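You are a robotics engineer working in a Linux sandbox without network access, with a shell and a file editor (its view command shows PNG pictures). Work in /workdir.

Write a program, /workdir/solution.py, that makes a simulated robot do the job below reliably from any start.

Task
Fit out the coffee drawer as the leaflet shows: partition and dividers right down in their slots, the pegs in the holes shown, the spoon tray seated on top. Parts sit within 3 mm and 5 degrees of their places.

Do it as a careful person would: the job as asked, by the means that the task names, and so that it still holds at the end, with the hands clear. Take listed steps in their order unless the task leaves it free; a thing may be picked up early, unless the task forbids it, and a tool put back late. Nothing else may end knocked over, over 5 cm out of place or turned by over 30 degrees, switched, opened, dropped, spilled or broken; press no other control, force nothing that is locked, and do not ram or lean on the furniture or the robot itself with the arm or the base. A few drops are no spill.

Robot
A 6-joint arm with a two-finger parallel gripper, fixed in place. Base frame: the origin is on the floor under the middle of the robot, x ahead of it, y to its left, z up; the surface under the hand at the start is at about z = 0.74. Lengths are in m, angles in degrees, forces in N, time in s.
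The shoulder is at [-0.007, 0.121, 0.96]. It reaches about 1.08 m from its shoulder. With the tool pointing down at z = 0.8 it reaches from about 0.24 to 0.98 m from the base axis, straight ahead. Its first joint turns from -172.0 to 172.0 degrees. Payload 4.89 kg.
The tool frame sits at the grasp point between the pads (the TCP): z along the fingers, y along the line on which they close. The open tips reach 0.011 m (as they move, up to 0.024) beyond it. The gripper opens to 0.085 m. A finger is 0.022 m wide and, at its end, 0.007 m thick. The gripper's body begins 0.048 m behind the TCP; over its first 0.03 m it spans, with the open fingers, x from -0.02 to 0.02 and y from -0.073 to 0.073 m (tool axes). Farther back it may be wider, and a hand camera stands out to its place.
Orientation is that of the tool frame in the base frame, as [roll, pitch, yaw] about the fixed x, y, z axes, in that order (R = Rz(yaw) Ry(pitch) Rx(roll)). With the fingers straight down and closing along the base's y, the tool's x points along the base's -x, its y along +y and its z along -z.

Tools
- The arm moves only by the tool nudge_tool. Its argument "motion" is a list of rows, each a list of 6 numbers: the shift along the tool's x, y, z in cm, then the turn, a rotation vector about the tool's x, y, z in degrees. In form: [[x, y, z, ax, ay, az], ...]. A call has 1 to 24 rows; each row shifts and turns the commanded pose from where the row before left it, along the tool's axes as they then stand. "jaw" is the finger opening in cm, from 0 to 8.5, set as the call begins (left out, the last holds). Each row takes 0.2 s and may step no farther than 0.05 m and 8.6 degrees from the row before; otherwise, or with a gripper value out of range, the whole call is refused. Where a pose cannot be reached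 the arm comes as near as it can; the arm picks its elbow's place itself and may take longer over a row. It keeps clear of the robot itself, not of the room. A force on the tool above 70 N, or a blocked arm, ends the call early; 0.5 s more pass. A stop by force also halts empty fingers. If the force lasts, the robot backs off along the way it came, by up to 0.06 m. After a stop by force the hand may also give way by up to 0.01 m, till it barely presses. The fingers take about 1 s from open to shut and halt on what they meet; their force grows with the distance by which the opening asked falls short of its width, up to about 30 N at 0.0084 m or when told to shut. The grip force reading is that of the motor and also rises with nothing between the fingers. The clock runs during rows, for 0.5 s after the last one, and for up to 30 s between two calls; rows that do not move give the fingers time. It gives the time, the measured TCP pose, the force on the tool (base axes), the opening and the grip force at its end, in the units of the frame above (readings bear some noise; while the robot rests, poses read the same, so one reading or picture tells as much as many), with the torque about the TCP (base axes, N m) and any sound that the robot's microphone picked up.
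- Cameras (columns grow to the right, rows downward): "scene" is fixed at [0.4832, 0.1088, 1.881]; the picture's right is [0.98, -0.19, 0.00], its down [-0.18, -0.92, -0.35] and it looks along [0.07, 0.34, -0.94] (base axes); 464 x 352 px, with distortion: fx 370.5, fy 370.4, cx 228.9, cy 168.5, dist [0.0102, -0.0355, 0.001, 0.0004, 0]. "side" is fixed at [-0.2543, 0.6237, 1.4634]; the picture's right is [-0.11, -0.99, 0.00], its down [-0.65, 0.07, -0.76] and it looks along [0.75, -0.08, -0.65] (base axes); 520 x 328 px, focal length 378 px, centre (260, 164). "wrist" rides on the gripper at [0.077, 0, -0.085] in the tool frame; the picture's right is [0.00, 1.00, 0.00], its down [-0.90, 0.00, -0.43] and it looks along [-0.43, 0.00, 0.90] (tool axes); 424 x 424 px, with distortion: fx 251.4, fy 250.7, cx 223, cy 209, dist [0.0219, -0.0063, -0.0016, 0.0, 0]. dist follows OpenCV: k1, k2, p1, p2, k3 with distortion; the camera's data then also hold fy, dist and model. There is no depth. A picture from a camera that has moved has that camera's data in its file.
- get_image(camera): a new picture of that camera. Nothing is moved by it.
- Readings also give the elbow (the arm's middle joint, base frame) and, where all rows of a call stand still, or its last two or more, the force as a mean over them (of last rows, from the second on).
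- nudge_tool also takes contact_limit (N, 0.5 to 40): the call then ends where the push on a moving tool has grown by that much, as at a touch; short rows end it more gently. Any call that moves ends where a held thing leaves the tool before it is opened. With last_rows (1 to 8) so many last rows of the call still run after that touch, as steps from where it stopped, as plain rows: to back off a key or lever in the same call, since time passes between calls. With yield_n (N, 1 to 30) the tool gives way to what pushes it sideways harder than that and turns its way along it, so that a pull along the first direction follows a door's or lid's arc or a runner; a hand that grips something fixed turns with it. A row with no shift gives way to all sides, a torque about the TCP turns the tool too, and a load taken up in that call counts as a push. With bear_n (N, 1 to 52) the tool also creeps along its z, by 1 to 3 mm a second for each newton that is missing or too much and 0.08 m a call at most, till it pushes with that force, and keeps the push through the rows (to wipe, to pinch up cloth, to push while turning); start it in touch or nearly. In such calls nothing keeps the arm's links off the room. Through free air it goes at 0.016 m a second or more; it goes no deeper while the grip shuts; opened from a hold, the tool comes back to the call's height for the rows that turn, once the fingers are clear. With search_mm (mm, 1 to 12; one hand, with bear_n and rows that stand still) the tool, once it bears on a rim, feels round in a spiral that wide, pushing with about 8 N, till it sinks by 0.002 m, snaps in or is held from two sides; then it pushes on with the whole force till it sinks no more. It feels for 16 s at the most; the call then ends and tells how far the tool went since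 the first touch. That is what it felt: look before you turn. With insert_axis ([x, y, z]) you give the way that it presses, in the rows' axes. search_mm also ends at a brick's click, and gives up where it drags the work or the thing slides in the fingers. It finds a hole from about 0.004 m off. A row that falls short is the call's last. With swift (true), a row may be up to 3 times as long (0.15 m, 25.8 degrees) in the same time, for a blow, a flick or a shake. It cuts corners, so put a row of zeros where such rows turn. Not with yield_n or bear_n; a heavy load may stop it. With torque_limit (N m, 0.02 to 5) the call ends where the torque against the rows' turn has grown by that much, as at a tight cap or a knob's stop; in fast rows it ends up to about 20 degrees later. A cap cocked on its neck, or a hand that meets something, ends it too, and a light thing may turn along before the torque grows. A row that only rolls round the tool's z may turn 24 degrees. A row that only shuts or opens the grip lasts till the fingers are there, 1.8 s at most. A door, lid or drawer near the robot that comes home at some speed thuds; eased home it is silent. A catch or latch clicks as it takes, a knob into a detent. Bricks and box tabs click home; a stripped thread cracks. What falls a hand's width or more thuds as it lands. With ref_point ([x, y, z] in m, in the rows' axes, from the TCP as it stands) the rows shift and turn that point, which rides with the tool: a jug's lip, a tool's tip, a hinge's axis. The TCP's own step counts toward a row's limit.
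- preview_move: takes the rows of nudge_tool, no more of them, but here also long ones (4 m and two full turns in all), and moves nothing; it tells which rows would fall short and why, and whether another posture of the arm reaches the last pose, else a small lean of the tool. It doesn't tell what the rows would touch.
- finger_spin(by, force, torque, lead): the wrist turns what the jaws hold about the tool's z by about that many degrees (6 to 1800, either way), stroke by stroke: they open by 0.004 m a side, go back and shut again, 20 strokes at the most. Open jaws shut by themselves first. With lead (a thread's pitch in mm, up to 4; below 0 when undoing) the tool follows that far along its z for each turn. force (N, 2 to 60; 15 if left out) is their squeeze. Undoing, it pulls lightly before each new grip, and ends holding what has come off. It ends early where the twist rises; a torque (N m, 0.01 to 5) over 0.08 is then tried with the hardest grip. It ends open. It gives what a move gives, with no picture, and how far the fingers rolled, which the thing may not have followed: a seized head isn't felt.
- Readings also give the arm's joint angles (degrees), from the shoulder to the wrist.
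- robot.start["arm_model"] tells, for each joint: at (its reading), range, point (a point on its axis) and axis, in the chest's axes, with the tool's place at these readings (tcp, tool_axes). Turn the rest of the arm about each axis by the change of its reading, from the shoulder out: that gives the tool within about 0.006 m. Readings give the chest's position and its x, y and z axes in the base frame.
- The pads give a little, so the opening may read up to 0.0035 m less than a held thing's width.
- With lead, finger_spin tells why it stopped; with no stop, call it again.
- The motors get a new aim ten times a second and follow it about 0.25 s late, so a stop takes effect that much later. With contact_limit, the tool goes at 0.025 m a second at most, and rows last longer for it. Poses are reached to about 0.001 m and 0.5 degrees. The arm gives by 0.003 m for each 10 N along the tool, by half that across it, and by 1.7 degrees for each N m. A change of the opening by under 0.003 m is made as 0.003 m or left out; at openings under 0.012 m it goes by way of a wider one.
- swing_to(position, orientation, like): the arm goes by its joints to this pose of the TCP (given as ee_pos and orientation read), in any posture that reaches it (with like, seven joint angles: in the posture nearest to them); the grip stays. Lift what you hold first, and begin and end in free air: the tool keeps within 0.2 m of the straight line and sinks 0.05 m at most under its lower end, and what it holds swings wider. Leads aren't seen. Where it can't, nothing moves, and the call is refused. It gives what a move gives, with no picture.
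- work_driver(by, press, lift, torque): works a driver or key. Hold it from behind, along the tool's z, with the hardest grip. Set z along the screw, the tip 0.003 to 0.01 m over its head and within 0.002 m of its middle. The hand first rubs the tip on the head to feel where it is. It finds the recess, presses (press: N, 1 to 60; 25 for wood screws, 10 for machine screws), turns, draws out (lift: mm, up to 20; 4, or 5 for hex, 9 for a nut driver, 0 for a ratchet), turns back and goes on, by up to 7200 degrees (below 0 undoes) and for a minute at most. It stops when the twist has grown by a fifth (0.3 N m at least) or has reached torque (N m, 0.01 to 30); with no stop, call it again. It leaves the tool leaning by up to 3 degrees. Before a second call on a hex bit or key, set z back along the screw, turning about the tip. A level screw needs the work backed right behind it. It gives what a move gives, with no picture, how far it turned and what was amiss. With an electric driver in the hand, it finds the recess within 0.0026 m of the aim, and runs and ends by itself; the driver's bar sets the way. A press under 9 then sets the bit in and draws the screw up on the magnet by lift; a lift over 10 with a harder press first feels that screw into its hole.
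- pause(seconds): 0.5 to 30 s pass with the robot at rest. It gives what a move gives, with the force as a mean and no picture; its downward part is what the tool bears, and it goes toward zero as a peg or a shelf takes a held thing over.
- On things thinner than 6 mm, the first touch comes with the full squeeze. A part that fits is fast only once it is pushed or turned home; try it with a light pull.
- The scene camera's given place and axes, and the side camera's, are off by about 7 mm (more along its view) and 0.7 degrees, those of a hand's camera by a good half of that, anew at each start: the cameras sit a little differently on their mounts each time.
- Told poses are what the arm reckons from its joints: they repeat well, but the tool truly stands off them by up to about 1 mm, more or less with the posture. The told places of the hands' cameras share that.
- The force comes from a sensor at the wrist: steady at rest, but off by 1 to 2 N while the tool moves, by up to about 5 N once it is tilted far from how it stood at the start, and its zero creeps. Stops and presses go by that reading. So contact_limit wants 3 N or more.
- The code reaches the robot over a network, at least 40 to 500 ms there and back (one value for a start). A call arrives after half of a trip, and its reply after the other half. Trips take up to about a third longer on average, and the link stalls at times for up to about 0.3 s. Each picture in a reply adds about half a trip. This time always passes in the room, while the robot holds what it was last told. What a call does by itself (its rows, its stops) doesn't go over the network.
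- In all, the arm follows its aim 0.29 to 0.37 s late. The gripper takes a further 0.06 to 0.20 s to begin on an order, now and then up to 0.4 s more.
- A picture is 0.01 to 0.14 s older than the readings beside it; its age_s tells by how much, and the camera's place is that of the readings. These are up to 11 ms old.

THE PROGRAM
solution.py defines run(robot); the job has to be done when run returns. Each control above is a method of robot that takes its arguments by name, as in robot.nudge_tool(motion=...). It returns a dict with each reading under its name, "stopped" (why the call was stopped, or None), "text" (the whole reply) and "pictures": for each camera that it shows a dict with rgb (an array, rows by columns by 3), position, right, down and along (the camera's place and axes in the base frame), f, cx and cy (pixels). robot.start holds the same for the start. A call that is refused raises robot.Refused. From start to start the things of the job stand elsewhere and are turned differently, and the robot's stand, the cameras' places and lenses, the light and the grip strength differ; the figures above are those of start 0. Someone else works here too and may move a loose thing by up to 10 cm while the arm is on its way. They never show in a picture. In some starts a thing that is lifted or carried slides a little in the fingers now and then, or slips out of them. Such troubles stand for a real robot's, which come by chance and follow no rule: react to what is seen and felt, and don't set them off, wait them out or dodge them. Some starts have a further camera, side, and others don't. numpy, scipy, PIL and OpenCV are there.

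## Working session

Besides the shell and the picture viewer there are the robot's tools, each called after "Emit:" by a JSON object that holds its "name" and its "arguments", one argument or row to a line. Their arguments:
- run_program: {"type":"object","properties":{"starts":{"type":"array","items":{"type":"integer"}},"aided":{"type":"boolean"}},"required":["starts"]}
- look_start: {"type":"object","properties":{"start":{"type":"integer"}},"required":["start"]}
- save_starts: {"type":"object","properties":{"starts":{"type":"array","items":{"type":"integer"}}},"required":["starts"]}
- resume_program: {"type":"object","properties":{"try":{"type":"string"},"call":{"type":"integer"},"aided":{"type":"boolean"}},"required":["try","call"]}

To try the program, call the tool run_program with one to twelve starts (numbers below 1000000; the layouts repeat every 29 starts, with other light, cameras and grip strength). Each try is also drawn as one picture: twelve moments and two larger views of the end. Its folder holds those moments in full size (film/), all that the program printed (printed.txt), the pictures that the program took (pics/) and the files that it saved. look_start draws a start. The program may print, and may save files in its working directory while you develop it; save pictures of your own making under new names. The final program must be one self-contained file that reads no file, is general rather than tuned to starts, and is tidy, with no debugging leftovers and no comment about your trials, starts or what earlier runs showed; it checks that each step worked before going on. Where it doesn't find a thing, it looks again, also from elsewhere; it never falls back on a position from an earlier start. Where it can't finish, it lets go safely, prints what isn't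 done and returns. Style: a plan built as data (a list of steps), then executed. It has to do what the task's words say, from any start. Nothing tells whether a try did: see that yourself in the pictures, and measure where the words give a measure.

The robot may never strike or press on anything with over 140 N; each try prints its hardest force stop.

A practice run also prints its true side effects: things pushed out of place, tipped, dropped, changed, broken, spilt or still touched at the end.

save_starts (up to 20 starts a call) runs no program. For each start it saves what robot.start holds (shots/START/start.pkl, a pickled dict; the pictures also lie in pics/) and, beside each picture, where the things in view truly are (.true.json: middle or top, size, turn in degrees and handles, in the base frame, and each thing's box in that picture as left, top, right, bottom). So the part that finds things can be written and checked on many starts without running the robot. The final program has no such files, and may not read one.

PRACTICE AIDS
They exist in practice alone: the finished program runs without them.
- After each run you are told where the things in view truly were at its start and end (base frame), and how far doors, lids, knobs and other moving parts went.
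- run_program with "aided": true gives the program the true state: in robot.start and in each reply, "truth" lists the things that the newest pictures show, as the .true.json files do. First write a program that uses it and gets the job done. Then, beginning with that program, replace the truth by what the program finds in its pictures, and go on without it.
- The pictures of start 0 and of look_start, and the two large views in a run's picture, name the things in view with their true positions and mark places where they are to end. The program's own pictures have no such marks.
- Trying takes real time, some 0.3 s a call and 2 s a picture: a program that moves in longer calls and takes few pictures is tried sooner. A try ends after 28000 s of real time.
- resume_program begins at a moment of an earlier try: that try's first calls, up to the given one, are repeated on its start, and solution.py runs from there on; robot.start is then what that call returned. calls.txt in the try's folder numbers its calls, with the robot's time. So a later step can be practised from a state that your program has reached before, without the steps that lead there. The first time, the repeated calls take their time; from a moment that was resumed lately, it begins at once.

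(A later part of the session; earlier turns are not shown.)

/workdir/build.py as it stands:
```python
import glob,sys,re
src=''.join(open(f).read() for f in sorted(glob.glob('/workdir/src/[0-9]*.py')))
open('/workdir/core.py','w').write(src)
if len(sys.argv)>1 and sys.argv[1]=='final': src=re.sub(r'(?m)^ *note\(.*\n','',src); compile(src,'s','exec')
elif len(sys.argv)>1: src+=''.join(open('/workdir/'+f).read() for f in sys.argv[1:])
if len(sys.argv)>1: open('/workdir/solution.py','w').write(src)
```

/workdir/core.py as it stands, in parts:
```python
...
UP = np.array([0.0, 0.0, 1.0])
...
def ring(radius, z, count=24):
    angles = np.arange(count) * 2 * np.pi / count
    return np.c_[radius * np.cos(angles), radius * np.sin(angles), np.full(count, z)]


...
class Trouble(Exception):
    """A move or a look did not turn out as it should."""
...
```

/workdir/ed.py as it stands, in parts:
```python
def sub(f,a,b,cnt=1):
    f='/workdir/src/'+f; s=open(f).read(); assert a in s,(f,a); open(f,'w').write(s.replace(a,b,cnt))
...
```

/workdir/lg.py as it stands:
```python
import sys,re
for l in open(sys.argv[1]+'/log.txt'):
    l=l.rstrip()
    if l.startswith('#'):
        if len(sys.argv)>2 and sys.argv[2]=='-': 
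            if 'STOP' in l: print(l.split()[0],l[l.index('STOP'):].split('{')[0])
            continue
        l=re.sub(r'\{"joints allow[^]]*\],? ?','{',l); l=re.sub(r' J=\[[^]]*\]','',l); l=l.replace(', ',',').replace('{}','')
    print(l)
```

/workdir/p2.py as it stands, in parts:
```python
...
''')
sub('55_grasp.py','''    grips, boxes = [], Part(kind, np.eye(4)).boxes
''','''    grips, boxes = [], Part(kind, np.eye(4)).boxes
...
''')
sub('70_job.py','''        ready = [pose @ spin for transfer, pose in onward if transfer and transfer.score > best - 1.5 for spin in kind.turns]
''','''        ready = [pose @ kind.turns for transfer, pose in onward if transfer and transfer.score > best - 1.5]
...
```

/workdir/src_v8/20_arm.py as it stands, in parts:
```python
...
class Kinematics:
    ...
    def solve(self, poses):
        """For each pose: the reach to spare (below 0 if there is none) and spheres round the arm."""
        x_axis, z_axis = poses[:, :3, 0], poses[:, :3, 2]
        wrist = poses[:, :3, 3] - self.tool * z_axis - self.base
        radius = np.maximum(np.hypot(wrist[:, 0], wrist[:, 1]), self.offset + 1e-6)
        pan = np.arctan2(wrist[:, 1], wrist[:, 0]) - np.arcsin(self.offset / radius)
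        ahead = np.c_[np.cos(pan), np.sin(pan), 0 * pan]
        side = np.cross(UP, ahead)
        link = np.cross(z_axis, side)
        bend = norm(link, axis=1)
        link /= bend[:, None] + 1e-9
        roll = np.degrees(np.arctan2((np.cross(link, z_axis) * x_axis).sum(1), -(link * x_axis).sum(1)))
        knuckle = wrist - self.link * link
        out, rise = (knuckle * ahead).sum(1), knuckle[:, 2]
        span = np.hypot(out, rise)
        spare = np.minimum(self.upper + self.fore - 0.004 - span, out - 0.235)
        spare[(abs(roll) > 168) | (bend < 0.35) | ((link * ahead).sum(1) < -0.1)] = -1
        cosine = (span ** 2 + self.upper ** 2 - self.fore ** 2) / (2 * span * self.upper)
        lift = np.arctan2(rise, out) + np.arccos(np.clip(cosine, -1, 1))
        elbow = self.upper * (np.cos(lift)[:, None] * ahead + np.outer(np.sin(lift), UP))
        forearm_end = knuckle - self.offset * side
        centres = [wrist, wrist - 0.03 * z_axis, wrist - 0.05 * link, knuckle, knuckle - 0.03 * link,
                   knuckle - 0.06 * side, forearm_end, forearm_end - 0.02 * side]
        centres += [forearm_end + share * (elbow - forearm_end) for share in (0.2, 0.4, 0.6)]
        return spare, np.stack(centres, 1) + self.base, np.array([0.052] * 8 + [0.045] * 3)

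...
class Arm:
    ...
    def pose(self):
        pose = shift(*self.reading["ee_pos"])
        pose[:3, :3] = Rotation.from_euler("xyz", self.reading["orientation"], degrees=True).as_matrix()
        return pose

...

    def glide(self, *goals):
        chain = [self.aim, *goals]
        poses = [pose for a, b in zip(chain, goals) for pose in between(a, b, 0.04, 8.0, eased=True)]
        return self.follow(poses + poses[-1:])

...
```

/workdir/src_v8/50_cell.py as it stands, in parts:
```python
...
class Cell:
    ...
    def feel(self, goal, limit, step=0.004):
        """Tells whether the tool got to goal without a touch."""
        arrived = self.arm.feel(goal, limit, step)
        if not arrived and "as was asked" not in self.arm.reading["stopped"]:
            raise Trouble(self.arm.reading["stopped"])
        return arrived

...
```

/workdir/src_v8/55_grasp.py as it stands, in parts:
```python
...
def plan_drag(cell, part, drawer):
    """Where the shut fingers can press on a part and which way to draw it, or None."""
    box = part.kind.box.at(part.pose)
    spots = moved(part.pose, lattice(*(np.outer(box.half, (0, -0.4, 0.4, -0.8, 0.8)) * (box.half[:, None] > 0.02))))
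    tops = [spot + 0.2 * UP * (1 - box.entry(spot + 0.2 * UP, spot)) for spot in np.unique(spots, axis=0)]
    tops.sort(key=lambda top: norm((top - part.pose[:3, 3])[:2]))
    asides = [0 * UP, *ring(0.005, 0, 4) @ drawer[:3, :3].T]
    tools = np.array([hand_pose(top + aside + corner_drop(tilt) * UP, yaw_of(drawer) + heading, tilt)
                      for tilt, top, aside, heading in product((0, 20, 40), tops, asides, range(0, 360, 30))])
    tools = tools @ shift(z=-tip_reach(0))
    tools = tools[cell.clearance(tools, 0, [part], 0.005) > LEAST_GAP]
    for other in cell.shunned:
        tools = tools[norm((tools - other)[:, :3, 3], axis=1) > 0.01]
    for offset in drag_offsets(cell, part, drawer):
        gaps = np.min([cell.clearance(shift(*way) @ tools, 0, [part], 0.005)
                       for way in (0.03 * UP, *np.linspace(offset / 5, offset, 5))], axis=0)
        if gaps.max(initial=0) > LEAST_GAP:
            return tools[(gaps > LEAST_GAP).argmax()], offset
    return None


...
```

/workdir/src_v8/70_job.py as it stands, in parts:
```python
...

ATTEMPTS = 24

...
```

```bash
cd /workdir; python3 lg.py runs/036_start2 - | grep -E 'DRAG|FOUND|SLIDE|take|STAGE|LOST|TROUBLE' | cut -c1-170 | head -60; sed -n '/^DRAG/,+8p' runs/036_start2/log.txt | grep -E '^(DRAG|#[0-9]+ nudge)' | cut -c1-230 | head -24
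```

```text
take partition [-20.0, 0.0, 33.5] [0.0, 180.0, 0.0] 0.023 10.5456
TROUBLE partition practice drop
LOST partition [-311.5, -13.2, 906.4] [-0.24, -0.08, 90.3]
FOUND partition [-311.5, -22.3, 774.7] [0.03, 0.22, 89.85] 0.7513 [319.6, 563.9, 774.7] [0.11, 0.18, 43.95]
STAGE [200.0, -280.0, 775.0] [0.0, 0.0, 30.0]
take partition [-0.0, 0.0, 45.5] [0.0, 180.0, 0.0] 0.031 2.8377
FOUND partition [199.8, -280.4, 774.6] [-0.8, -0.24, 29.94] 0.9527 [490.0, 17.1, 774.6] [-0.83, 0.09, -15.95]
take partition [-20.0, 0.0, 33.5] [0.0, 180.0, 0.0] 0.023 10.4476
take long divider [-20.0, 0.0, 23.4] [0.0, 180.0, 0.0] 0.02 10.5142
TROUBLE right long divider practice drop
LOST long divider [-296.4, 4.7, 896.0] [-0.24, 0.08, 90.0]
FOUND long divider [-292.6, 5.8, 765.7] [10.15, 10.28, 89.58] 0.7112 [352.8, 569.9, 765.7] [12.33, 5.08, 43.91]
SLIDE [-520.6, -55.7, 0.0] [0.0, 0.0, 98.0] [-69.0, -63.7, 775.5] [116.4, 116.4, -20.53]
FOUND long divider [-292.5, 6.3, 765.5] [9.5, 9.28, 89.52] 0.7279 [353.2, 570.1, 765.5] [11.42, 4.47, 43.81]
DRAG long divider [-305.8, 6.3, 806.5] [-0.0, 160.0, -0.0] [-0.0268, 0.1067, 0.0]
FOUND long divider [-292.7, 7.0, 765.0] [10.79, 11.12, 89.5] 0.7225 [353.7, 570.8, 765.0] [13.18, 5.57, 43.86]
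DRAG long divider [-308.4, 7.0, 794.2] [-0.0, 160.0, -0.0] [-0.0268, 0.1067, 0.0]
FOUND long divider [-293.9, 7.7, 766.4] [12.41, 11.87, 89.62] 0.756 [353.2, 572.1, 766.4] [14.82, 5.63, 44.04]
DRAG long divider [-306.4, 3.6, 784.9] [-41.55, 155.05, 7.33] [-0.0268, 0.1067, 0.0]
FOUND long divider [-295.1, 10.3, 765.5] [15.91, 16.43, 88.73] 0.7884 [354.3, 574.8, 765.5] [19.45, 8.24, 43.41]
DRAG long divider [-307.1, 53.4, 779.3] [-0.0, 180.0, -0.0] [-0.0268, 0.1067, 0.0]
FOUND long divider [-294.0, 10.4, 766.2] [12.62, 12.37, 89.36] 0.7565 [355.2, 574.1, 766.2] [15.19, 5.97, 43.81]
DRAG long divider [-306.7, 14.6, 784.4] [41.55, 155.05, -7.33] [-0.0268, 0.1067, 0.0]
FOUND long divider [-294.4, 9.0, 765.4] [14.49, 14.41, 89.1] 0.7857 [353.9, 573.3, 765.4] [17.51, 7.03, 43.65]
DRAG long divider [-307.7, -34.2, 801.4] [-0.0, 160.0, -0.0] [-0.0268, 0.1067, 0.0]
FOUND long divider [-294.3, 9.5, 764.8] [14.88, 13.96, 89.31] 0.7625 [354.3, 573.7, 764.8] [17.67, 6.51, 43.87]
DRAG long divider [-307.6, 9.5, 800.8] [-0.0, 160.0, -0.0] [-0.0268, 0.1067, 0.0]
FOUND long divider [-294.6, 9.5, 764.8] [14.61, 14.16, 89.03] 0.7875 [354.1, 573.8, 764.8] [17.52, 6.78, 43.58]
DRAG long divider [-304.9, 5.4, 791.4] [-41.55, 155.05, 7.33] [-0.0268, 0.1067, 0.0]
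FOUND long divider [-295.3, 10.4, 764.7] [15.35, 15.97, 88.75] 0.8003 [354.2, 575.0, 764.7] [18.81, 8.06, 43.39]
DRAG long divider [-307.2, 10.3, 778.9] [-0.0, 180.0, -0.0] [-0.0268, 0.1067, 0.0]
FOUND long divider [-290.5, 10.7, 765.5] [6.86, 6.61, 89.97] 0.6655 [357.8, 571.7, 765.5] [8.21, 3.15, 44.17]
DRAG long divider [-305.1, -32.5, 802.1] [-0.0, 160.0, -0.0] [-0.0487, 0.0503, 0.0]
FOUND long divider [-313.8, 11.8, 742.8] [-66.54, -68.53, 71.68] 0.8838 [342.4, 589.3, 742.8] [-82.28, -34.74, 36.29]
DRAG long divider [-313.8, 11.8, 770.2] [-0.0, 180.0, -0.0] [-0.0171, 0.0679, 0.0]
FOUND long divider [-371.6, 46.5, 744.4] [70.63, -69.79, -67.87] 0.9664 [327.1, 654.9, 744.4] [42.17, -102.33, -99.67]
STAGE [40.0, -141.9, 846.6] [121.5, -11.7, -121.5]
take long divider [-36.1, -21.3, 0.0] [37.89, 104.09, 104.09] 0.072 -1.3734
TROUBLE right long divider stopped in row 11: the arm was blocked (forearm on something outside); the commanded pose is now the measured one
STAGE [40.0, -141.9, 846.6] [121.5, -11.7, -121.5]
take long divider [-36.1, -21.3, 0.0] [37.89, 104.09, 104.09] 0.072 -1.3734
TROUBLE right long divider stopped in row 11: the arm was blocked (forearm on something outside); the commanded pose is now the measured one
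STAGE [40.0, -141.9, 846.6] [121.5, -11.7, -121.5]
take long divider [-36.1, -21.3, 0.0] [37.89, 104.09, 104.09] 0.072 -1.3734
TROUBLE right long divider stopped in row 11: the arm was blocked (forearm on something outside); the commanded pose is now the measured one
STAGE [40.0, -141.9, 846.6] [121.5, -11.7, -121.5]
take long divider [-36.1, -21.3, 0.0] [37.89, 104.09, 104.09] 0.072 -1.3734
FOUND long divider [39.1, -136.6, 846.3] [119.84, -19.07, -119.9] 0.6696 [481.4, 232.6, 846.3] [-96.43, 60.23, 108.57]
STAGE [200.0, -280.0, 765.0] [0.0, 0.0, 120.0]
take long divider [38.2, 0.0, 26.8] [-0.0, -140.0, -0.0] 0.028 3.9959
FOUND long divider [201.7, -281.4, 764.1] [0.27, -0.29, 119.93] 0.8649 [490.6, 15.0, 764.1] [0.12, -0.34, 74.03]
take long divider [-20.0, 0.0, 23.4] [0.0, 180.0, 0.0] 0.02 10.3184
SLIDE [-434.0, -41.2, 0.0] [0.0, 0.0, 98.94] [-69.0, -63.7, 775.5] [116.4, 116.4, -20.53]
take long divider [-20.0, 0.0, 23.4] [0.0, 180.0, 0.0] 0.02 10.4799
take cross divider [-0.8, 0.0, 23.4] [0.0, 180.0, 0.0] 0.02 10.1827
take cross divider [-0.8, 0.0, 29.4] [0.0, 180.0, 0.0] 0.02 9.5762
TROUBLE back cross divider practice drop
LOST cross divider [-298.2, 10.5, 896.7] [0.16, 0.16, 90.14]
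FOUND cross divider [-298.7, 7.0, 765.2] [0.51, -0.63, -90.17] 0.6973 [355.7, 580.0, 765.2] [0.26, -0.91, -137.01]
SLIDE [-520.1, -69.1, 0.0] [0.0, 0.0, 101.07] [-69.0, 8.3, 775.5] [116.4, 116.4, -20.53]
DRAG long divider [-305.8, 6.3, 806.5] [-0.0, 160.0, -0.0] [-0.0268, 0.1067, 0.0]
#221 nudge rows=1 {'jaw': 0.0} t=491.8 p=[0.392, 0.2005, 1.0614] o=[179.9, -10.0, -136.0] F=[0.9, -0.3, 0.3] M=[0.05, 0.13, -0.02] gap=0.0 g=23.2 J=[14.1, -10.6, 0.0, 109.8, 90.4, 94.9, -29.5]  {'mean force': [1.15, -0.53, 0.38], 
#222 nudge rows=21  t=496.7 p=[0.344, 0.5801, 0.8364] o=[-179.9, 20.2, 134.3] F=[0.8, -1.7, 1.5] M=[0.27, 0.14, 0.07] gap=0.0 g=22.6 J=[59.2, 35.9, 0.0, 90.3, 120.7, 109.5, 105.8]  {"joints allow a turn about the tool's z of": [70
#223 nudge rows=13 {'contact_limit': 4} t=499.1 p=[0.3442, 0.5799, 0.809] o=[179.7, 20.0, 133.6] F=[0.9, -1.0, 1.7] M=[0.21, 0.13, 0.05] gap=0.0 g=23.7 J=[59.1, 38.0, 0.0, 91.4, 124.3, 109.3, 106.3] STOP stopped in row 9: the forc
#224 nudge rows=7 {'contact_limit': 4} t=500.2 p=[0.3442, 0.5798, 0.8091] o=[179.7, 20.0, 133.7] F=[1.2, -1.0, 0.9] M=[0.14, 0.18, 0.01] gap=0.0 g=22.8 J=[59.1, 38.0, 0.0, 91.5, 124.3, 109.3, 106.3] STOP stopped in row 2: the forc
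#225 nudge rows=24 {'bear_n': 5} t=505.7 p=[0.3383, 0.6382, 0.7674] o=[179.7, 20.0, 133.7] F=[0.7, -1.0, 0.5] M=[0.15, 0.09, 0.01] gap=0.0 g=23.2 J=[61.9, 47.2, 0.0, 81.2, 122.2, 109.0, 109.2]  {"joints allow a turn about the tool
#226 nudge rows=13 {'bear_n': 5} t=509.0 p=[0.3312, 0.6734, 0.7663] o=[179.7, 20.2, 133.7] F=[2.5, -7.6, 10.0] M=[0.19, 0.2, 0.05] gap=0.0 g=23.4 J=[63.7, 50.9, 0.0, 73.8, 117.8, 109.0, 111.1]  {"joints allow a turn about the tool
#227 nudge rows=3  t=510.3 p=[0.3302, 0.674, 0.793] o=[179.7, 19.9, 133.7] F=[0.7, -1.8, 0.1] M=[0.25, 0.07, 0.05] gap=0.0 g=22.7 J=[63.7, 48.7, 0.0, 73.3, 115.3, 108.8, 111.1]  {"joints allow a turn about the tool's z of": [60.0,
#228 nudge rows=1 {'jaw': 8.5} t=512.4 p=[0.3301, 0.674, 0.7931] o=[179.7, 19.9, 133.7] F=[1.1, -1.6, 0.0] M=[0.23, 0.12, 0.03] gap=0.0847 g=0.0 J=[63.7, 48.7, 0.0, 73.3, 115.3, 108.8, 111.1]  {'mean force': [0.95, -1.62, -0.16], 
DRAG long divider [-308.4, 7.0, 794.2] [-0.0, 160.0, -0.0] [-0.0268, 0.1067, 0.0]
#249 nudge rows=1 {'jaw': 0.0} t=567.3 p=[0.3922, 0.2004, 1.0629] o=[180.0, -10.4, -135.8] F=[0.2, -0.2, 0.2] M=[0.03, 0.03, -0.01] gap=0.0 g=24.3 J=[14.3, -10.4, 0.0, 109.4, 90.0, 95.1, -29.5]  {'mean force': [0.46, -0.11, 0.08],
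#250 nudge rows=21  t=572.3 p=[0.3429, 0.5822, 0.8253] o=[179.8, 20.0, 134.0] F=[0.9, -2.2, 1.0] M=[0.34, 0.13, 0.06] gap=0.0 g=24.1 J=[59.3, 36.9, 0.0, 90.5, 122.1, 109.3, 106.2]  {"joints allow a turn about the tool's z of": [70
#251 nudge rows=14 {'contact_limit': 4} t=574.4 p=[0.3425, 0.5827, 0.8049] o=[179.8, 20.0, 134.0] F=[0.8, -1.7, 0.7] M=[0.27, 0.1, 0.03] gap=0.0 g=24.1 J=[59.4, 38.6, 0.0, 91.2, 124.5, 109.3, 106.2] STOP stopped in row 8: the forc
#252 nudge rows=9 {'contact_limit': 4} t=575.5 p=[0.3428, 0.5829, 0.8049] o=[179.8, 20.0, 134.0] F=[1.0, -2.2, 0.0] M=[0.27, 0.12, 0.04] gap=0.0 g=24.0 J=[59.4, 38.6, 0.0, 91.1, 124.4, 109.3, 106.2] STOP stopped in row 3: the forc
#253 nudge rows=24 {'bear_n': 5} t=581.0 p=[0.3375, 0.6394, 0.7662] o=[179.9, 20.2, 134.1] F=[1.9, -7.3, 10.1] M=[0.06, 0.19, -0.01] gap=0.0 g=24.2 J=[62.1, 47.5, 0.0, 80.7, 121.8, 109.2, 109.1]  {"joints allow a turn about the to
#254 nudge rows=13 {'bear_n': 5} t=584.5 p=[0.3287, 0.6764, 0.7663] o=[-179.8, 20.1, 134.2] F=[1.6, -7.6, 10.1] M=[0.17, 0.1, 0.04] gap=0.0 g=24.3 J=[63.9, 51.2, 0.0, 72.9, 116.8, 108.8, 111.0]  {"joints allow a turn about the too
#255 nudge rows=3  t=585.8 p=[0.3281, 0.6776, 0.7929] o=[-179.8, 20.1, 134.2] F=[1.3, -1.6, 0.1] M=[0.21, 0.17, 0.0] gap=0.0 g=23.5 J=[64.0, 49.3, 0.0, 72.2, 114.2, 108.8, 111.1]  {"joints allow a turn about the tool's z of": [60.
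#256 nudge rows=1 {'jaw': 8.5} t=587.8 p=[0.3281, 0.6776, 0.7929] o=[-179.8, 20.1, 134.2] F=[1.2, -1.5, 0.1] M=[0.19, 0.15, 0.02] gap=0.0851 g=0.1 J=[64.0, 49.3, 0.0, 72.2, 114.2, 108.8, 111.1]  {'mean force': [1.3, -1.69, 0.14], 
DRAG long divider [-306.4, 3.6, 784.9] [-41.55, 155.05, 7.33] [-0.0268, 0.1067, 0.0]
#277 nudge rows=1 {'jaw': 0.0} t=640.9 p=[0.393, 0.2007, 1.0625] o=[179.9, -9.9, -135.8] F=[0.4, 0.1, -0.3] M=[-0.03, 0.07, 0.0] gap=0.0 g=21.5 J=[14.1, -10.6, 0.0, 109.7, 90.5, 94.9, -29.7]  {'mean force': [0.55, 0.06, -0.17], "j
#278 nudge rows=20  t=645.7 p=[0.3416, 0.5785, 0.815] o=[180.0, 19.9, 164.2] F=[0.3, -1.8, 0.7] M=[0.27, 0.05, 0.12] gap=0.0 g=22.3 J=[59.2, 34.7, 0.0, 100.1, 140.2, 109.1, 74.0]  {"joints allow a turn about the tool's z of": [100
#279 nudge rows=14 {'contact_limit': 4} t=647.2 p=[0.3425, 0.5784, 0.807] o=[180.0, 19.8, 164.2] F=[0.6, -1.1, 0.2] M=[0.14, 0.07, 0.06] gap=0.0 g=21.8 J=[59.1, 35.5, 0.0, 100.3, 141.2, 109.1, 73.9] STOP stopped in row 5: the forc
#280 nudge rows=12 {'contact_limit': 4} t=648.4 p=[0.3418, 0.5785, 0.805] o=[180.0, 19.8, 164.2] F=[1.1, -1.3, 0.2] M=[0.18, 0.13, 0.04] gap=0.0 g=21.9 J=[59.1, 35.7, 0.0, 100.3, 141.4, 109.1, 74.0] STOP stopped in row 3: the forc
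#281 nudge rows=11 {'contact_limit': 4} t=649.5 p=[0.3417, 0.5789, 0.8025] o=[180.0, 19.8, 164.3] F=[-0.2, -1.4, 0.8] M=[0.24, 0.07, 0.1] gap=0.0 g=21.9 J=[59.2, 36.0, 0.0, 100.3, 141.7, 109.1, 74.0] STOP stopped in row 3: the for
```

```bash
cd /workdir; cat > p.py <<'E'
from ed import *
sub('20_arm.py','np.array([0.052] * 8 + [0.045] * 3)','np.repeat((0.052, 0.082, 0.065), (6, 2, 3))')
sub('50_cell.py','''    def glide(self, *goals):
        if not self.arm.glide(*goals):
            raise Trouble(self.arm.reading["stopped"])
''','''    def balk(self, goal):
        """Ends a move that was cut short.  A goal from which the arm was kept is not tried again."""
        stopped = self.arm.reading["stopped"]
        if "left the tool" not in stopped:
            self.shunned.append(goal)
        raise Trouble(stopped)

    def glide(self, *goals):
        if not self.arm.glide(*goals):
            self.balk(goals[-1])
''')
sub('50_cell.py','''        if not arrived and "as was asked" not in self.arm.reading["stopped"]:
            raise Trouble(self.arm.reading["stopped"])
''','''        if not arrived and "as was asked" not in self.arm.reading["stopped"]:
            self.balk(goal)
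''')
sub('55_grasp.py','''    tops.sort(key=lambda top: norm((top - part.pose[:3, 3])[:2]))
    asides = [0 * UP, *ring(0.005, 0, 4) @ drawer[:3, :3].T]
''','''    tops.sort(key=lambda top: norm((top - part.pose[:3, 3])[:2]) - top[2])
    asides = np.vstack([0 * UP, ring(0.005, 0, 4), ring(0.0095, 0, 4)]) @ drawer[:3, :3].T
''')
sub('70_job.py','ATTEMPTS = 24','ATTEMPTS = 32')
E
python3 p.py; grep -h 'STOP' runs/03*/log.txt | sed -E 's/.*STOP //; s/ \{.*//; s/[0-9.]+/N/g' | sort | uniq -c | sort -rn | cut -c1-260; cat x3.py x2.py x_drop.py
```

```text
   1345 stopped in row N: the force on the tool changed by as much as was asked; the commanded pose now lies on the row's line, as far along as the tool got
     39 stopped in row N: it sank and bears again, or is held from two sides; the commanded pose is now the measured one
     25 stopped in row N: the held thing left the tool; the commanded pose is now the measured one
      3 stopped in row N: the arm was blocked (forearm on something outside); the commanded pose is now the measured one


# practice: drop plates at a given point left of the drawer
_level = Fitter.level
_count = {}
def _dropping_level(self):
    kind = self.cell.held.kind
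    step = len(self.hand.bench.fitted)
    if step in _WHICH and step not in _count:
        _count[step] = 1
        bench, hand = self.hand.bench, self.hand
        rest = bench.drawer @ level_pose(_random.uniform(-0.32, -0.287), _random.uniform(-0.02, 0.02), RIM_Z, 90) @ shift(z=kind.half[2] + 0.045)
        self.cell.go(hand.tool_for(rest))
        self.arm.set_gap(0.02); self.arm.set_gap(0); log("DROP")
        raise Trouble("practice drop")
    _level(self)
Fitter.level = _dropping_level
_lift2 = Hand.lift_clear
def _quiet(self):
    _drop["armed"] = False
    _lift2(self)
Hand.lift_clear = _quiet
_WHICH = (0, 1, 4)
PLAN_ALL = PLAN
_carry2 = Job.carry_out
def _short(self, step):
    if len(self.bench.fitted) >= 5:
        raise GiveUp("practice over")
    _carry2(self, step)
Job.carry_out = _short
_carry = Job.carry_out
def _armed(self, step):
    _drop["armed"] = _random.random() < 0.45
    _drop["rows"] = None
    log("STEP", step.label)
    try:
        _carry(self, step)
    except GiveUp as g:
        log("GIVEUP", g)
        cell = self.cell
        _pickle.dump(dict(parts=[(p.kind.name, p.pose, p.astray) for p in cell.parts], fixtures={n: [(b.pose, b.half) for b in bs] for n, bs in cell.fixtures.items()},
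                          drawer=self.bench.drawer, rack=self.bench.rack, k=PLAN.index(step) if False else [s.label for s in PLAN].index(step.label), tint=cell.tint, corr=cell.correction), open("giveup.pkl", "wb"))
        raise
Job.carry_out = _armed
_run = run
def run(robot):
    try:
        _random.seed(str(robot.start["ee_pos"]) + str(robot.start["pictures"]["scene"]["position"]))
        _run(Rec(robot))
    except Exception:
        log(_tb.format_exc()); print(_tb.format_exc())


# practice drops: the fingers are opened on purpose at a random moment of a carry
import random as _random
_follow = Arm.follow
_drop = {"rows": None}
def _dropping(self, poses, **options):
    n = _drop["rows"]
    if n is None or options.get("contact_limit") or "jaw" in options or "bear_n" in options:
        return _follow(self, poses, **options)
    if len(poses) <= n:
        _drop["rows"] -= len(poses)
        return _follow(self, poses, **options)
    _drop["rows"] = None
    poses = list(poses)
    if n and not _follow(self, poses[:n]): return False
    gap = self.gap
    _follow(self, (poses[n:] + poses[-1:] * 3)[:3], jaw=min(8.5, round(gap * 100 + 1.2, 2)))
    self.set_gap(0)
    self.reading["stopped"] = "practice drop: the held thing left the tool"
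    log("DROP")
    return False
Arm.follow = _dropping
_lift = Hand.lift_clear
def _lifted(self):
    _lift(self)
    if _drop.get("armed"):
        _drop["armed"] = False
        _drop["rows"] = _random.randint(2, 30)
Hand.lift_clear = _lifted
```

```bash
cd /workdir; sed -i 's/_random.uniform(-0.32, -0.287)/_random.uniform(-0.299, -0.289)/; s/_WHICH = (0, 1, 4)/_WHICH = (1, 2, 3)/; s/fitted) >= 5/fitted) >= 4/' x3.py; python3 build.py devhead.py x_drop.py x2.py x3.py; python3 lint.py
```

```text
unknown attrs ['SIGNS']
unused ['PLAN_ALL', '_b', '_time'] []
```

Emit:
{"name": "run_program", "arguments": {
  "starts": [2,17,9],
  "aided": true
}}

```text
start 2: the program ran to its end; ended at 1964 s after 835 calls; force stops 0; side effects: none; picture: runs/037_start2/film.png
truly, at the start (base frame, m): coffee drawer middle [0.469, 0.401, 0.793], turned -46.0 degrees; drawer partition middle [0.3, 0.592, 0.781], turned 53.0 degrees; long divider middle [0.271, 0.613, 0.771], turned 53.0 degrees; long divider middle [0.243, 0.635, 0.771], turned 53.0 degrees; cross divider middle [0.214, 0.657, 0.771], turned 53.0 degrees; cross divider middle [0.185, 0.679, 0.771], turned 53.0 degrees; cross divider middle [0.157, 0.7, 0.771], turned 53.0 degrees; saucer peg middle [0.562, 0.032, 0.774], turned 169.0 degrees; saucer peg middle [0.696, 0.229, 0.783], turned -51.0 degrees; saucer peg middle [0.764, 0.143, 0.774], turned -77.0 degrees; saucer peg middle [0.826, 0.387, 0.774], turned 99.0 degrees; spoon tray middle [0.879, 0.217, 0.754], turned -40.0 degrees; drilled peg block middle [0.717, 0.246, 0.75], turned -51.0 degrees
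truly, at the end (base frame, m): coffee drawer middle [0.469, 0.401, 0.793], turned -46.0 degrees; drawer partition middle [0.489, 0.42, 0.787], turned 44.0 degrees; long divider middle [0.443, 0.467, 0.777], turned -136.0 degrees; long divider middle [0.403, 0.509, 0.777], turned -136.0 degrees; cross divider middle [0.423, 0.488, 0.777], turned -45.0 degrees; cross divider middle [0.185, 0.68, 0.771], turned 52.0 degrees; cross divider middle [0.157, 0.702, 0.771], turned 52.0 degrees; saucer peg middle [0.562, 0.034, 0.775], turned 169.0 degrees; saucer peg middle [0.696, 0.229, 0.783], turned -51.0 degrees; saucer peg middle [0.764, 0.143, 0.774], turned -77.0 degrees; saucer peg middle [0.826, 0.387, 0.774], turned 99.0 degrees; spoon tray middle [0.879, 0.217, 0.754], turned -40.0 degrees; slotted divider holder middle [0.227, 0.646, 0.75], turned -38.0 degrees
right long divider: practice drop
left long divider: practice drop
middle cross divider: practice drop
Stopped: practice over
Not done: back cross divider, front cross divider, back left peg, back right peg, front left peg, front right peg, spoon tray

start 17: the program ran to its end; ended at 2091 s after 863 calls; force stops 0; side effects: none; picture: runs/037_start17/film.png
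truly, at the start (base frame, m): coffee drawer middle [0.513, 0.422, 0.793], turned -37.0 degrees; drawer partition middle [0.227, 0.543, 0.781], turned 21.0 degrees; long divider middle [0.214, 0.577, 0.771], turned 21.0 degrees; long divider middle [0.201, 0.611, 0.771], turned 21.0 degrees; cross divider middle [0.188, 0.644, 0.771], turned 21.0 degrees; cross divider middle [0.175, 0.678, 0.771], turned 21.0 degrees; cross divider middle [0.162, 0.712, 0.771], turned 21.0 degrees; saucer peg middle [0.541, 0.09, 0.774], turned 17.0 degrees; saucer peg middle [0.75, 0.257, 0.783], turned -34.0 degrees; saucer peg middle [0.828, 0.267, 0.751], turned -125.0 degrees; saucer peg middle [0.867, 0.374, 0.774], turned -2.0 degrees; spoon tray middle [0.789, 0.119, 0.754], turned 130.0 degrees; drilled peg block middle [0.766, 0.279, 0.75], turned -34.0 degrees
truly, at the end (base frame, m): coffee drawer middle [0.513, 0.422, 0.793], turned -37.0 degrees; drawer partition middle [0.53, 0.445, 0.787], turned 53.0 degrees; long divider middle [0.478, 0.483, 0.777], turned 53.0 degrees; long divider middle [0.431, 0.519, 0.777], turned 53.0 degrees; cross divider middle [0.455, 0.501, 0.777], turned -37.0 degrees; cross divider middle [0.173, 0.678, 0.771], turned 21.0 degrees; cross divider middle [0.16, 0.712, 0.771], turned 21.0 degrees; saucer peg middle [0.541, 0.09, 0.774], turned 17.0 degrees; saucer peg middle [0.75, 0.257, 0.783], turned -34.0 degrees; saucer peg middle [0.828, 0.267, 0.751], turned -125.0 degrees; saucer peg middle [0.867, 0.374, 0.774], turned -2.0 degrees; spoon tray middle [0.789, 0.119, 0.754], turned 130.0 degrees; slotted divider holder middle [0.193, 0.628, 0.75], turned -69.0 degrees
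right long divider: practice drop
left long divider: practice drop
middle cross divider: practice drop
Stopped: practice over
Not done: back cross divider, front cross divider, back left peg, back right peg, front left peg, front right peg, spoon tray

start 9: the program ran to its end; ended at 1822 s after 748 calls; force stops 0; side effects: none; picture: runs/037_start9/film.png
truly, at the start (base frame, m): coffee drawer middle [0.683, -0.215, 0.793], turned -85.0 degrees; drawer partition middle [0.737, 0.065, 0.781], turned 20.0 degrees; long divider middle [0.725, 0.099, 0.771], turned 20.0 degrees; long divider middle [0.713, 0.133, 0.771], turned 20.0 degrees; cross divider middle [0.701, 0.167, 0.771], turned 20.0 degrees; cross divider middle [0.689, 0.201, 0.771], turned 20.0 degrees; cross divider middle [0.676, 0.235, 0.771], turned 20.0 degrees; saucer peg middle [0.721, -0.584, 0.774], turned -163.0 degrees; saucer peg middle [0.7, -0.488, 0.783], turned -85.0 degrees; saucer peg middle [0.754, -0.483, 0.783], turned -85.0 degrees; saucer peg middle [0.762, -0.515, 0.751], turned 98.0 degrees; spoon tray middle [0.895, -0.621, 0.754], turned 51.0 degrees; slotted divider holder middle [0.707, 0.15, 0.75], turned -70.0 degrees
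truly, at the end (base frame, m): coffee drawer middle [0.683, -0.215, 0.793], turned -85.0 degrees; drawer partition middle [0.711, -0.213, 0.787], turned 5.0 degrees; long divider middle [0.705, -0.149, 0.777], turned 5.0 degrees; long divider middle [0.701, -0.09, 0.777], turned -175.0 degrees; cross divider middle [0.703, -0.12, 0.777], turned -85.0 degrees; cross divider middle [0.686, 0.201, 0.771], turned 21.0 degrees; cross divider middle [0.673, 0.234, 0.771], turned 21.0 degrees; saucer peg middle [0.721, -0.584, 0.774], turned -163.0 degrees; saucer peg middle [0.7, -0.488, 0.783], turned -85.0 degrees; saucer peg middle [0.754, -0.483, 0.783], turned -85.0 degrees; saucer peg middle [0.762, -0.515, 0.751], turned 98.0 degrees; spoon tray middle [0.895, -0.621, 0.754], turned 51.0 degrees; slotted divider holder middle [0.707, 0.151, 0.75], turned -69.0 degrees
right long divider: practice drop
left long divider: practice drop
middle cross divider: practice drop
Stopped: practice over
Not done: back cross divider, front cross divider, back left peg, back right peg, front left peg, front right peg, spoon tray
```

```bash
cd /workdir; for s in 2 17 9; do echo == $s; python3 lg.py runs/037_start$s - | grep -E '^(DRAG|FOUND|NOT|SLIDE|LOST|TROUBLE)' | sed -E 's/(FOUND.*[0-9]) \[[^]]*\] \[[^]]*\]$/\1/' | cut -c1-120; done
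```

```text
== 2
TROUBLE right long divider practice drop
LOST long divider [-297.7, -14.5, 896.4] [-0.31, -0.0, 90.15]
FOUND long divider [-316.8, 17.8, 756.3] [-55.78, -54.1, 79.58] 0.8054
SLIDE [-520.5, -55.7, 0.0] [0.0, 0.0, 98.0] [-69.0, -63.7, 775.5] [116.4, 116.4, -20.53]
FOUND long divider [-361.4, -0.6, 747.6] [-76.08, -55.75, 58.23] 0.9448
NOT FOUND long divider [28.0, -111.5, 852.7] [-142.39, -3.32, 103.88] 0.1675
FOUND long divider [42.7, -281.5, 742.9] [71.33, -69.64, -67.77] 0.9387
FOUND long divider [200.2, -280.7, 743.7] [-83.69, -23.41, 24.05] 0.9225
FOUND long divider [200.3, -279.2, 743.3] [-90.45, -0.0, 0.1] 0.9791
FOUND long divider [39.9, -138.8, 847.6] [-11.24, -89.66, 8.92] 0.644
FOUND long divider [201.1, -281.0, 764.8] [0.14, -0.01, 119.63] 0.8328
SLIDE [-434.0, -31.0, 0.0] [0.0, 0.0, 98.0] [-69.0, -63.7, 775.5] [116.4, 116.4, -20.53]
TROUBLE left long divider practice drop
LOST long divider [-292.5, -9.1, 895.7] [0.08, -0.24, 90.05]
FOUND long divider [-292.5, -6.5, 764.0] [0.56, -0.36, -89.94] 0.6968
SLIDE [-521.3, -9.1, 0.0] [0.0, 0.0, 98.21] [69.0, -8.3, 775.5] [-116.4, 116.4, 20.53]
FOUND long divider [-292.2, -5.8, 765.1] [0.84, -0.45, -90.03] 0.7451
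DRAG long divider [-301.7, -5.8, 814.3] [0.0, 180.0, -0.0] [-0.017, 0.0679, 0.0]
FOUND long divider [-317.6, 4.8, 744.1] [70.17, -71.88, -68.88] 0.9125
DRAG long divider [-317.6, 4.8, 770.2] [0.0, 180.0, -0.0] [-0.0278, 0.0287, 0.0]
FOUND long divider [-356.7, 5.1, 743.7] [69.9, -70.22, -68.81] 0.9701
FOUND long divider [40.9, -139.6, 844.8] [118.18, -19.21, -117.88] 0.7035
FOUND long divider [197.5, -280.1, 765.3] [-0.08, -0.06, -0.04] 0.8771
SLIDE [-433.9, -30.6, 0.0] [0.0, 0.0, 97.97] [69.0, -8.3, 775.5] [-116.4, 116.4, 20.53]
TROUBLE middle cross divider practice drop
LOST cross divider [-299.1, 7.1, 894.9] [0.08, 0.08, 90.12]
FOUND cross divider [-298.8, 6.2, 764.6] [1.24, -0.33, -90.27] 0.7309
SLIDE [-520.5, -55.7, 0.0] [0.0, 0.0, 97.88] [-69.0, 8.3, 775.5] [116.4, 116.4, -20.53]
FOUND cross divider [-299.3, 6.3, 763.7] [-0.01, -0.71, -89.83] 0.7328
DRAG cross divider [-304.3, 6.3, 812.9] [0.0, 180.0, -0.0] [-0.017, 0.0679, 0.0]
FOUND cross divider [-325.1, 16.1, 743.4] [67.84, -67.94, -70.13] 0.8471
DRAG cross divider [-325.1, 16.1, 770.2] [0.0, 180.0, -0.0] [-0.0097, 0.0388, 0.0]
FOUND cross divider [-355.0, 89.3, 743.6] [71.75, -70.38, -67.56] 0.8817
FOUND cross divider [200.5, -278.5, 742.6] [-90.24, 0.23, -0.65] 0.8856
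FOUND cross divider [-249.4, -145.1, 827.7] [-10.58, -89.54, 10.45] 0.7189
FOUND cross divider [195.0, -281.0, 765.3] [-0.31, -0.83, -0.4] 0.8494
SLIDE [-433.9, -30.6, 0.0] [0.0, 0.0, 97.97] [-69.0, 8.3, 775.5] [116.4, 116.4, -20.53]
== 17
TROUBLE right long divider practice drop
LOST long divider [-296.0, 5.5, 895.9] [-0.16, -0.0, 90.09]
FOUND long divider [-295.7, 6.0, 774.2] [3.57, 3.45, 90.16] 0.7367
DRAG long divider [-295.7, 6.0, 823.5] [-127.28, 127.28, 0.0] [0.0134, 0.1092, 0.0]
FOUND long divider [-290.4, 6.1, 765.1] [7.63, 6.74, 89.87] 0.7301
DRAG long divider [-306.6, 6.0, 816.7] [-0.0, 160.0, -0.0] [-0.043, 0.1012, 0.0]
FOUND long divider [-312.2, 20.0, 745.3] [-72.16, -74.27, 67.68] 0.812
SLIDE [-565.3, -66.0, 0.0] [0.0, 0.0, 60.0] [-69.0, -44.3, 775.5] [-116.4, 116.4, 20.53]
FOUND long divider [-312.4, 20.6, 744.4] [69.96, -68.52, -68.06] 0.8564
DRAG long divider [-312.4, 20.6, 770.2] [-0.0, 180.0, -0.0] [-0.0274, 0.0644, 0.0]
FOUND long divider [-370.1, 55.5, 743.7] [70.64, -67.96, -67.7] 0.9851
FOUND long divider [40.7, -139.1, 846.5] [-11.79, -89.79, 10.32] 0.6746
FOUND long divider [198.6, -281.4, 765.3] [0.69, -0.17, 29.81] 0.8819
SLIDE [-470.0, -55.0, 0.0] [0.0, 0.0, 58.0] [-69.0, -44.3, 775.5] [-116.4, 116.4, 20.53]
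TROUBLE left long divider practice drop
LOST long divider [-289.4, 15.5, 895.5] [0.08, -0.24, 89.99]
NOT SEATED
FOUND long divider [-290.1, 14.2, 767.0] [-0.66, 0.96, -90.35] 0.593
DRAG long divider [-299.7, 14.2, 816.2] [-0.0, 180.0, -0.0] [-0.0274, 0.0644, 0.0]
FOUND long divider [-313.8, 24.2, 743.6] [69.05, -70.0, -70.3] 0.9056
SLIDE [-565.3, -66.0, 0.0] [0.0, 0.0, 58.36] [69.0, -8.3, 775.5] [-116.4, 116.4, 20.53]
FOUND long divider [-313.9, 24.4, 743.5] [69.02, -70.06, -69.76] 0.9056
DRAG long divider [-313.9, 24.4, 770.2] [-0.0, 180.0, -0.0] [-0.0274, 0.0644, 0.0]
FOUND long divider [-373.3, 59.2, 744.0] [69.62, -69.15, -69.45] 0.9644
NOT FOUND long divider [25.9, -78.3, 879.6] [-54.78, -88.95, -90.25] 0.2472
FOUND long divider [41.7, -278.8, 743.7] [-69.61, -68.73, 68.86] 0.9286
FOUND long divider [40.9, -139.5, 845.9] [-12.52, -89.32, 10.63] 0.6923
FOUND long divider [199.2, -281.2, 765.2] [0.54, 0.01, 30.0] 0.8872
SLIDE [-470.0, -55.0, 0.0] [0.0, 0.0, 58.0] [-69.0, -8.3, 775.5] [-116.4, 116.4, 20.53]
TROUBLE middle cross divider practice drop
LOST cross divider [-293.6, -16.1, 895.8] [0.16, 0.16, 89.69]
FOUND cross divider [-290.5, -16.7, 766.0] [-5.4, 6.26, -90.07] 0.6085
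DRAG cross divider [-307.0, -16.8, 817.6] [-0.0, 160.0, -0.0] [-0.043, 0.1012, 0.0]
FOUND cross divider [-290.2, -17.3, 766.4] [-6.15, 4.77, -90.04] 0.6267
DRAG cross divider [-299.8, -52.8, 816.0] [-0.0, 180.0, -0.0] [0.0195, 0.1588, 0.0]
FOUND cross divider [-313.5, 9.4, 742.5] [67.56, -67.64, -70.47] 0.84
SLIDE [-559.3, -66.0, 0.0] [0.0, 0.0, 58.32] [-69.0, -8.3, 775.5] [-116.4, 116.4, 20.53]
FOUND cross divider [-314.0, 9.8, 742.2] [65.91, -65.24, -71.19] 0.817
DRAG cross divider [-314.0, 9.8, 770.2] [-0.0, 180.0, -0.0] [-0.0274, 0.0644, 0.0]
FOUND cross divider [-372.3, 45.5, 743.4] [69.52, -68.91, -69.45] 0.8864
FOUND cross divider [41.1, -144.0, 827.2] [-11.76, -89.89, 11.0] 0.669
FOUND cross divider [201.2, -279.1, 765.2] [-0.84, -0.71, 30.02] 0.9127
SLIDE [-470.0, -55.0, 0.0] [0.0, 0.0, 58.0] [-69.0, -8.3, 775.5] [-116.4, 116.4, 20.53]
== 9
TROUBLE right long divider practice drop
LOST long divider [-296.2, -12.0, 896.1] [0.16, 0.16, 90.04]
FOUND long divider [-311.8, 26.6, 753.3] [-49.79, -51.88, 80.78] 0.7927
SLIDE [-544.7, 33.3, 0.0] [0.0, 0.0, 106.0] [-69.0, -63.7, 775.5] [116.4, 116.4, -20.53]
FOUND long divider [-310.7, 27.6, 743.6] [-65.62, -66.57, 70.88] 0.7878
DRAG long divider [-310.7, 27.6, 770.2] [0.0, 180.0, 0.0] [0.03, 0.0633, 0.0]
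FOUND long divider [-369.3, 63.3, 744.3] [69.79, -69.75, -68.4] 0.9596
FOUND long divider [39.7, -138.9, 845.3] [-11.84, -89.69, 10.51] 0.6397
FOUND long divider [101.3, -280.5, 765.3] [-0.5, -0.02, 30.09] 0.9247
SLIDE [-455.0, 26.0, 0.0] [0.0, 0.0, 106.0] [-69.0, -63.7, 775.5] [116.4, 116.4, -20.53]
TROUBLE left long divider practice drop
LOST long divider [-295.8, -16.2, 895.8] [-0.08, -0.24, 90.14]
FOUND long divider [-316.7, 34.0, 754.5] [50.14, -48.94, -78.51] 0.839
SLIDE [-544.7, 30.3, 0.0] [0.0, 0.0, 106.01] [-69.0, -8.3, 775.5] [-116.4, 116.4, 20.53]
FOUND long divider [-318.0, 32.1, 745.3] [73.24, -71.33, -65.53] 0.9376
DRAG long divider [-318.0, 32.1, 770.2] [0.0, 180.0, 0.0] [-0.0032, 0.0399, 0.0]
FOUND long divider [-355.1, 32.2, 744.3] [70.87, -69.27, -66.97] 0.9589
NOT FOUND long divider [28.1, -185.7, 835.6] [24.53, -60.29, 90.65] 0.155
FOUND long divider [42.3, -275.3, 744.4] [67.58, -68.52, -70.62] 0.9586
FOUND long divider [40.5, -138.7, 845.4] [-12.59, -89.71, 9.26] 0.619
FOUND long divider [200.9, -280.4, 766.1] [-1.01, -0.27, 30.42] 0.9381
SLIDE [-455.0, 26.0, 0.0] [0.0, 0.0, 106.0] [-69.0, -8.3, 775.5] [-116.4, 116.4, 20.53]
TROUBLE middle cross divider practice drop
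LOST cross divider [-296.2, 0.7, 895.7] [0.08, -0.08, 90.24]
FOUND cross divider [-295.6, 2.3, 765.4] [-0.49, -0.56, 90.6] 0.8144
DRAG cross divider [-305.1, 2.3, 814.6] [0.0, 180.0, 0.0] [-0.0994, 0.0471, 0.0]
FOUND cross divider [-308.8, -24.1, 748.1] [-56.17, -57.04, 76.52] 0.7237
SLIDE [-544.7, 30.3, 0.0] [0.0, 0.0, 105.88] [-69.0, -8.3, 775.5] [-116.4, 116.4, 20.53]
FOUND cross divider [-309.9, -24.3, 742.8] [-67.2, -67.72, 70.47] 0.7505
DRAG cross divider [-309.9, -24.3, 770.2] [0.0, 180.0, 0.0] [0.03, 0.0633, 0.0]
FOUND cross divider [-368.4, 11.7, 742.9] [69.92, -68.08, -68.2] 0.8936
FOUND cross divider [40.0, -143.3, 825.7] [-11.81, -90.24, 9.97] 0.6212
FOUND cross divider [101.2, -280.7, 765.7] [-0.1, -0.36, 29.98] 0.8753
SLIDE [-455.0, 26.0, 0.0] [0.0, 0.0, 106.0] [-69.0, -8.3, 775.5] [-116.4, 116.4, 20.53]
```

```bash
cd /workdir; python3 build.py devhead.py dev.py; python3 lint.py; cat dev.py; df -h . | tail -1
```

```text
unknown attrs ['SIGNS']
unused ['_b', '_time'] []

_run = run
def run(robot):
    try:
        _run(Rec(robot))
    except Exception:
        log(_tb.format_exc()); print(_tb.format_exc())
/dev/vda        252G  8.5G   73G  11% /
```

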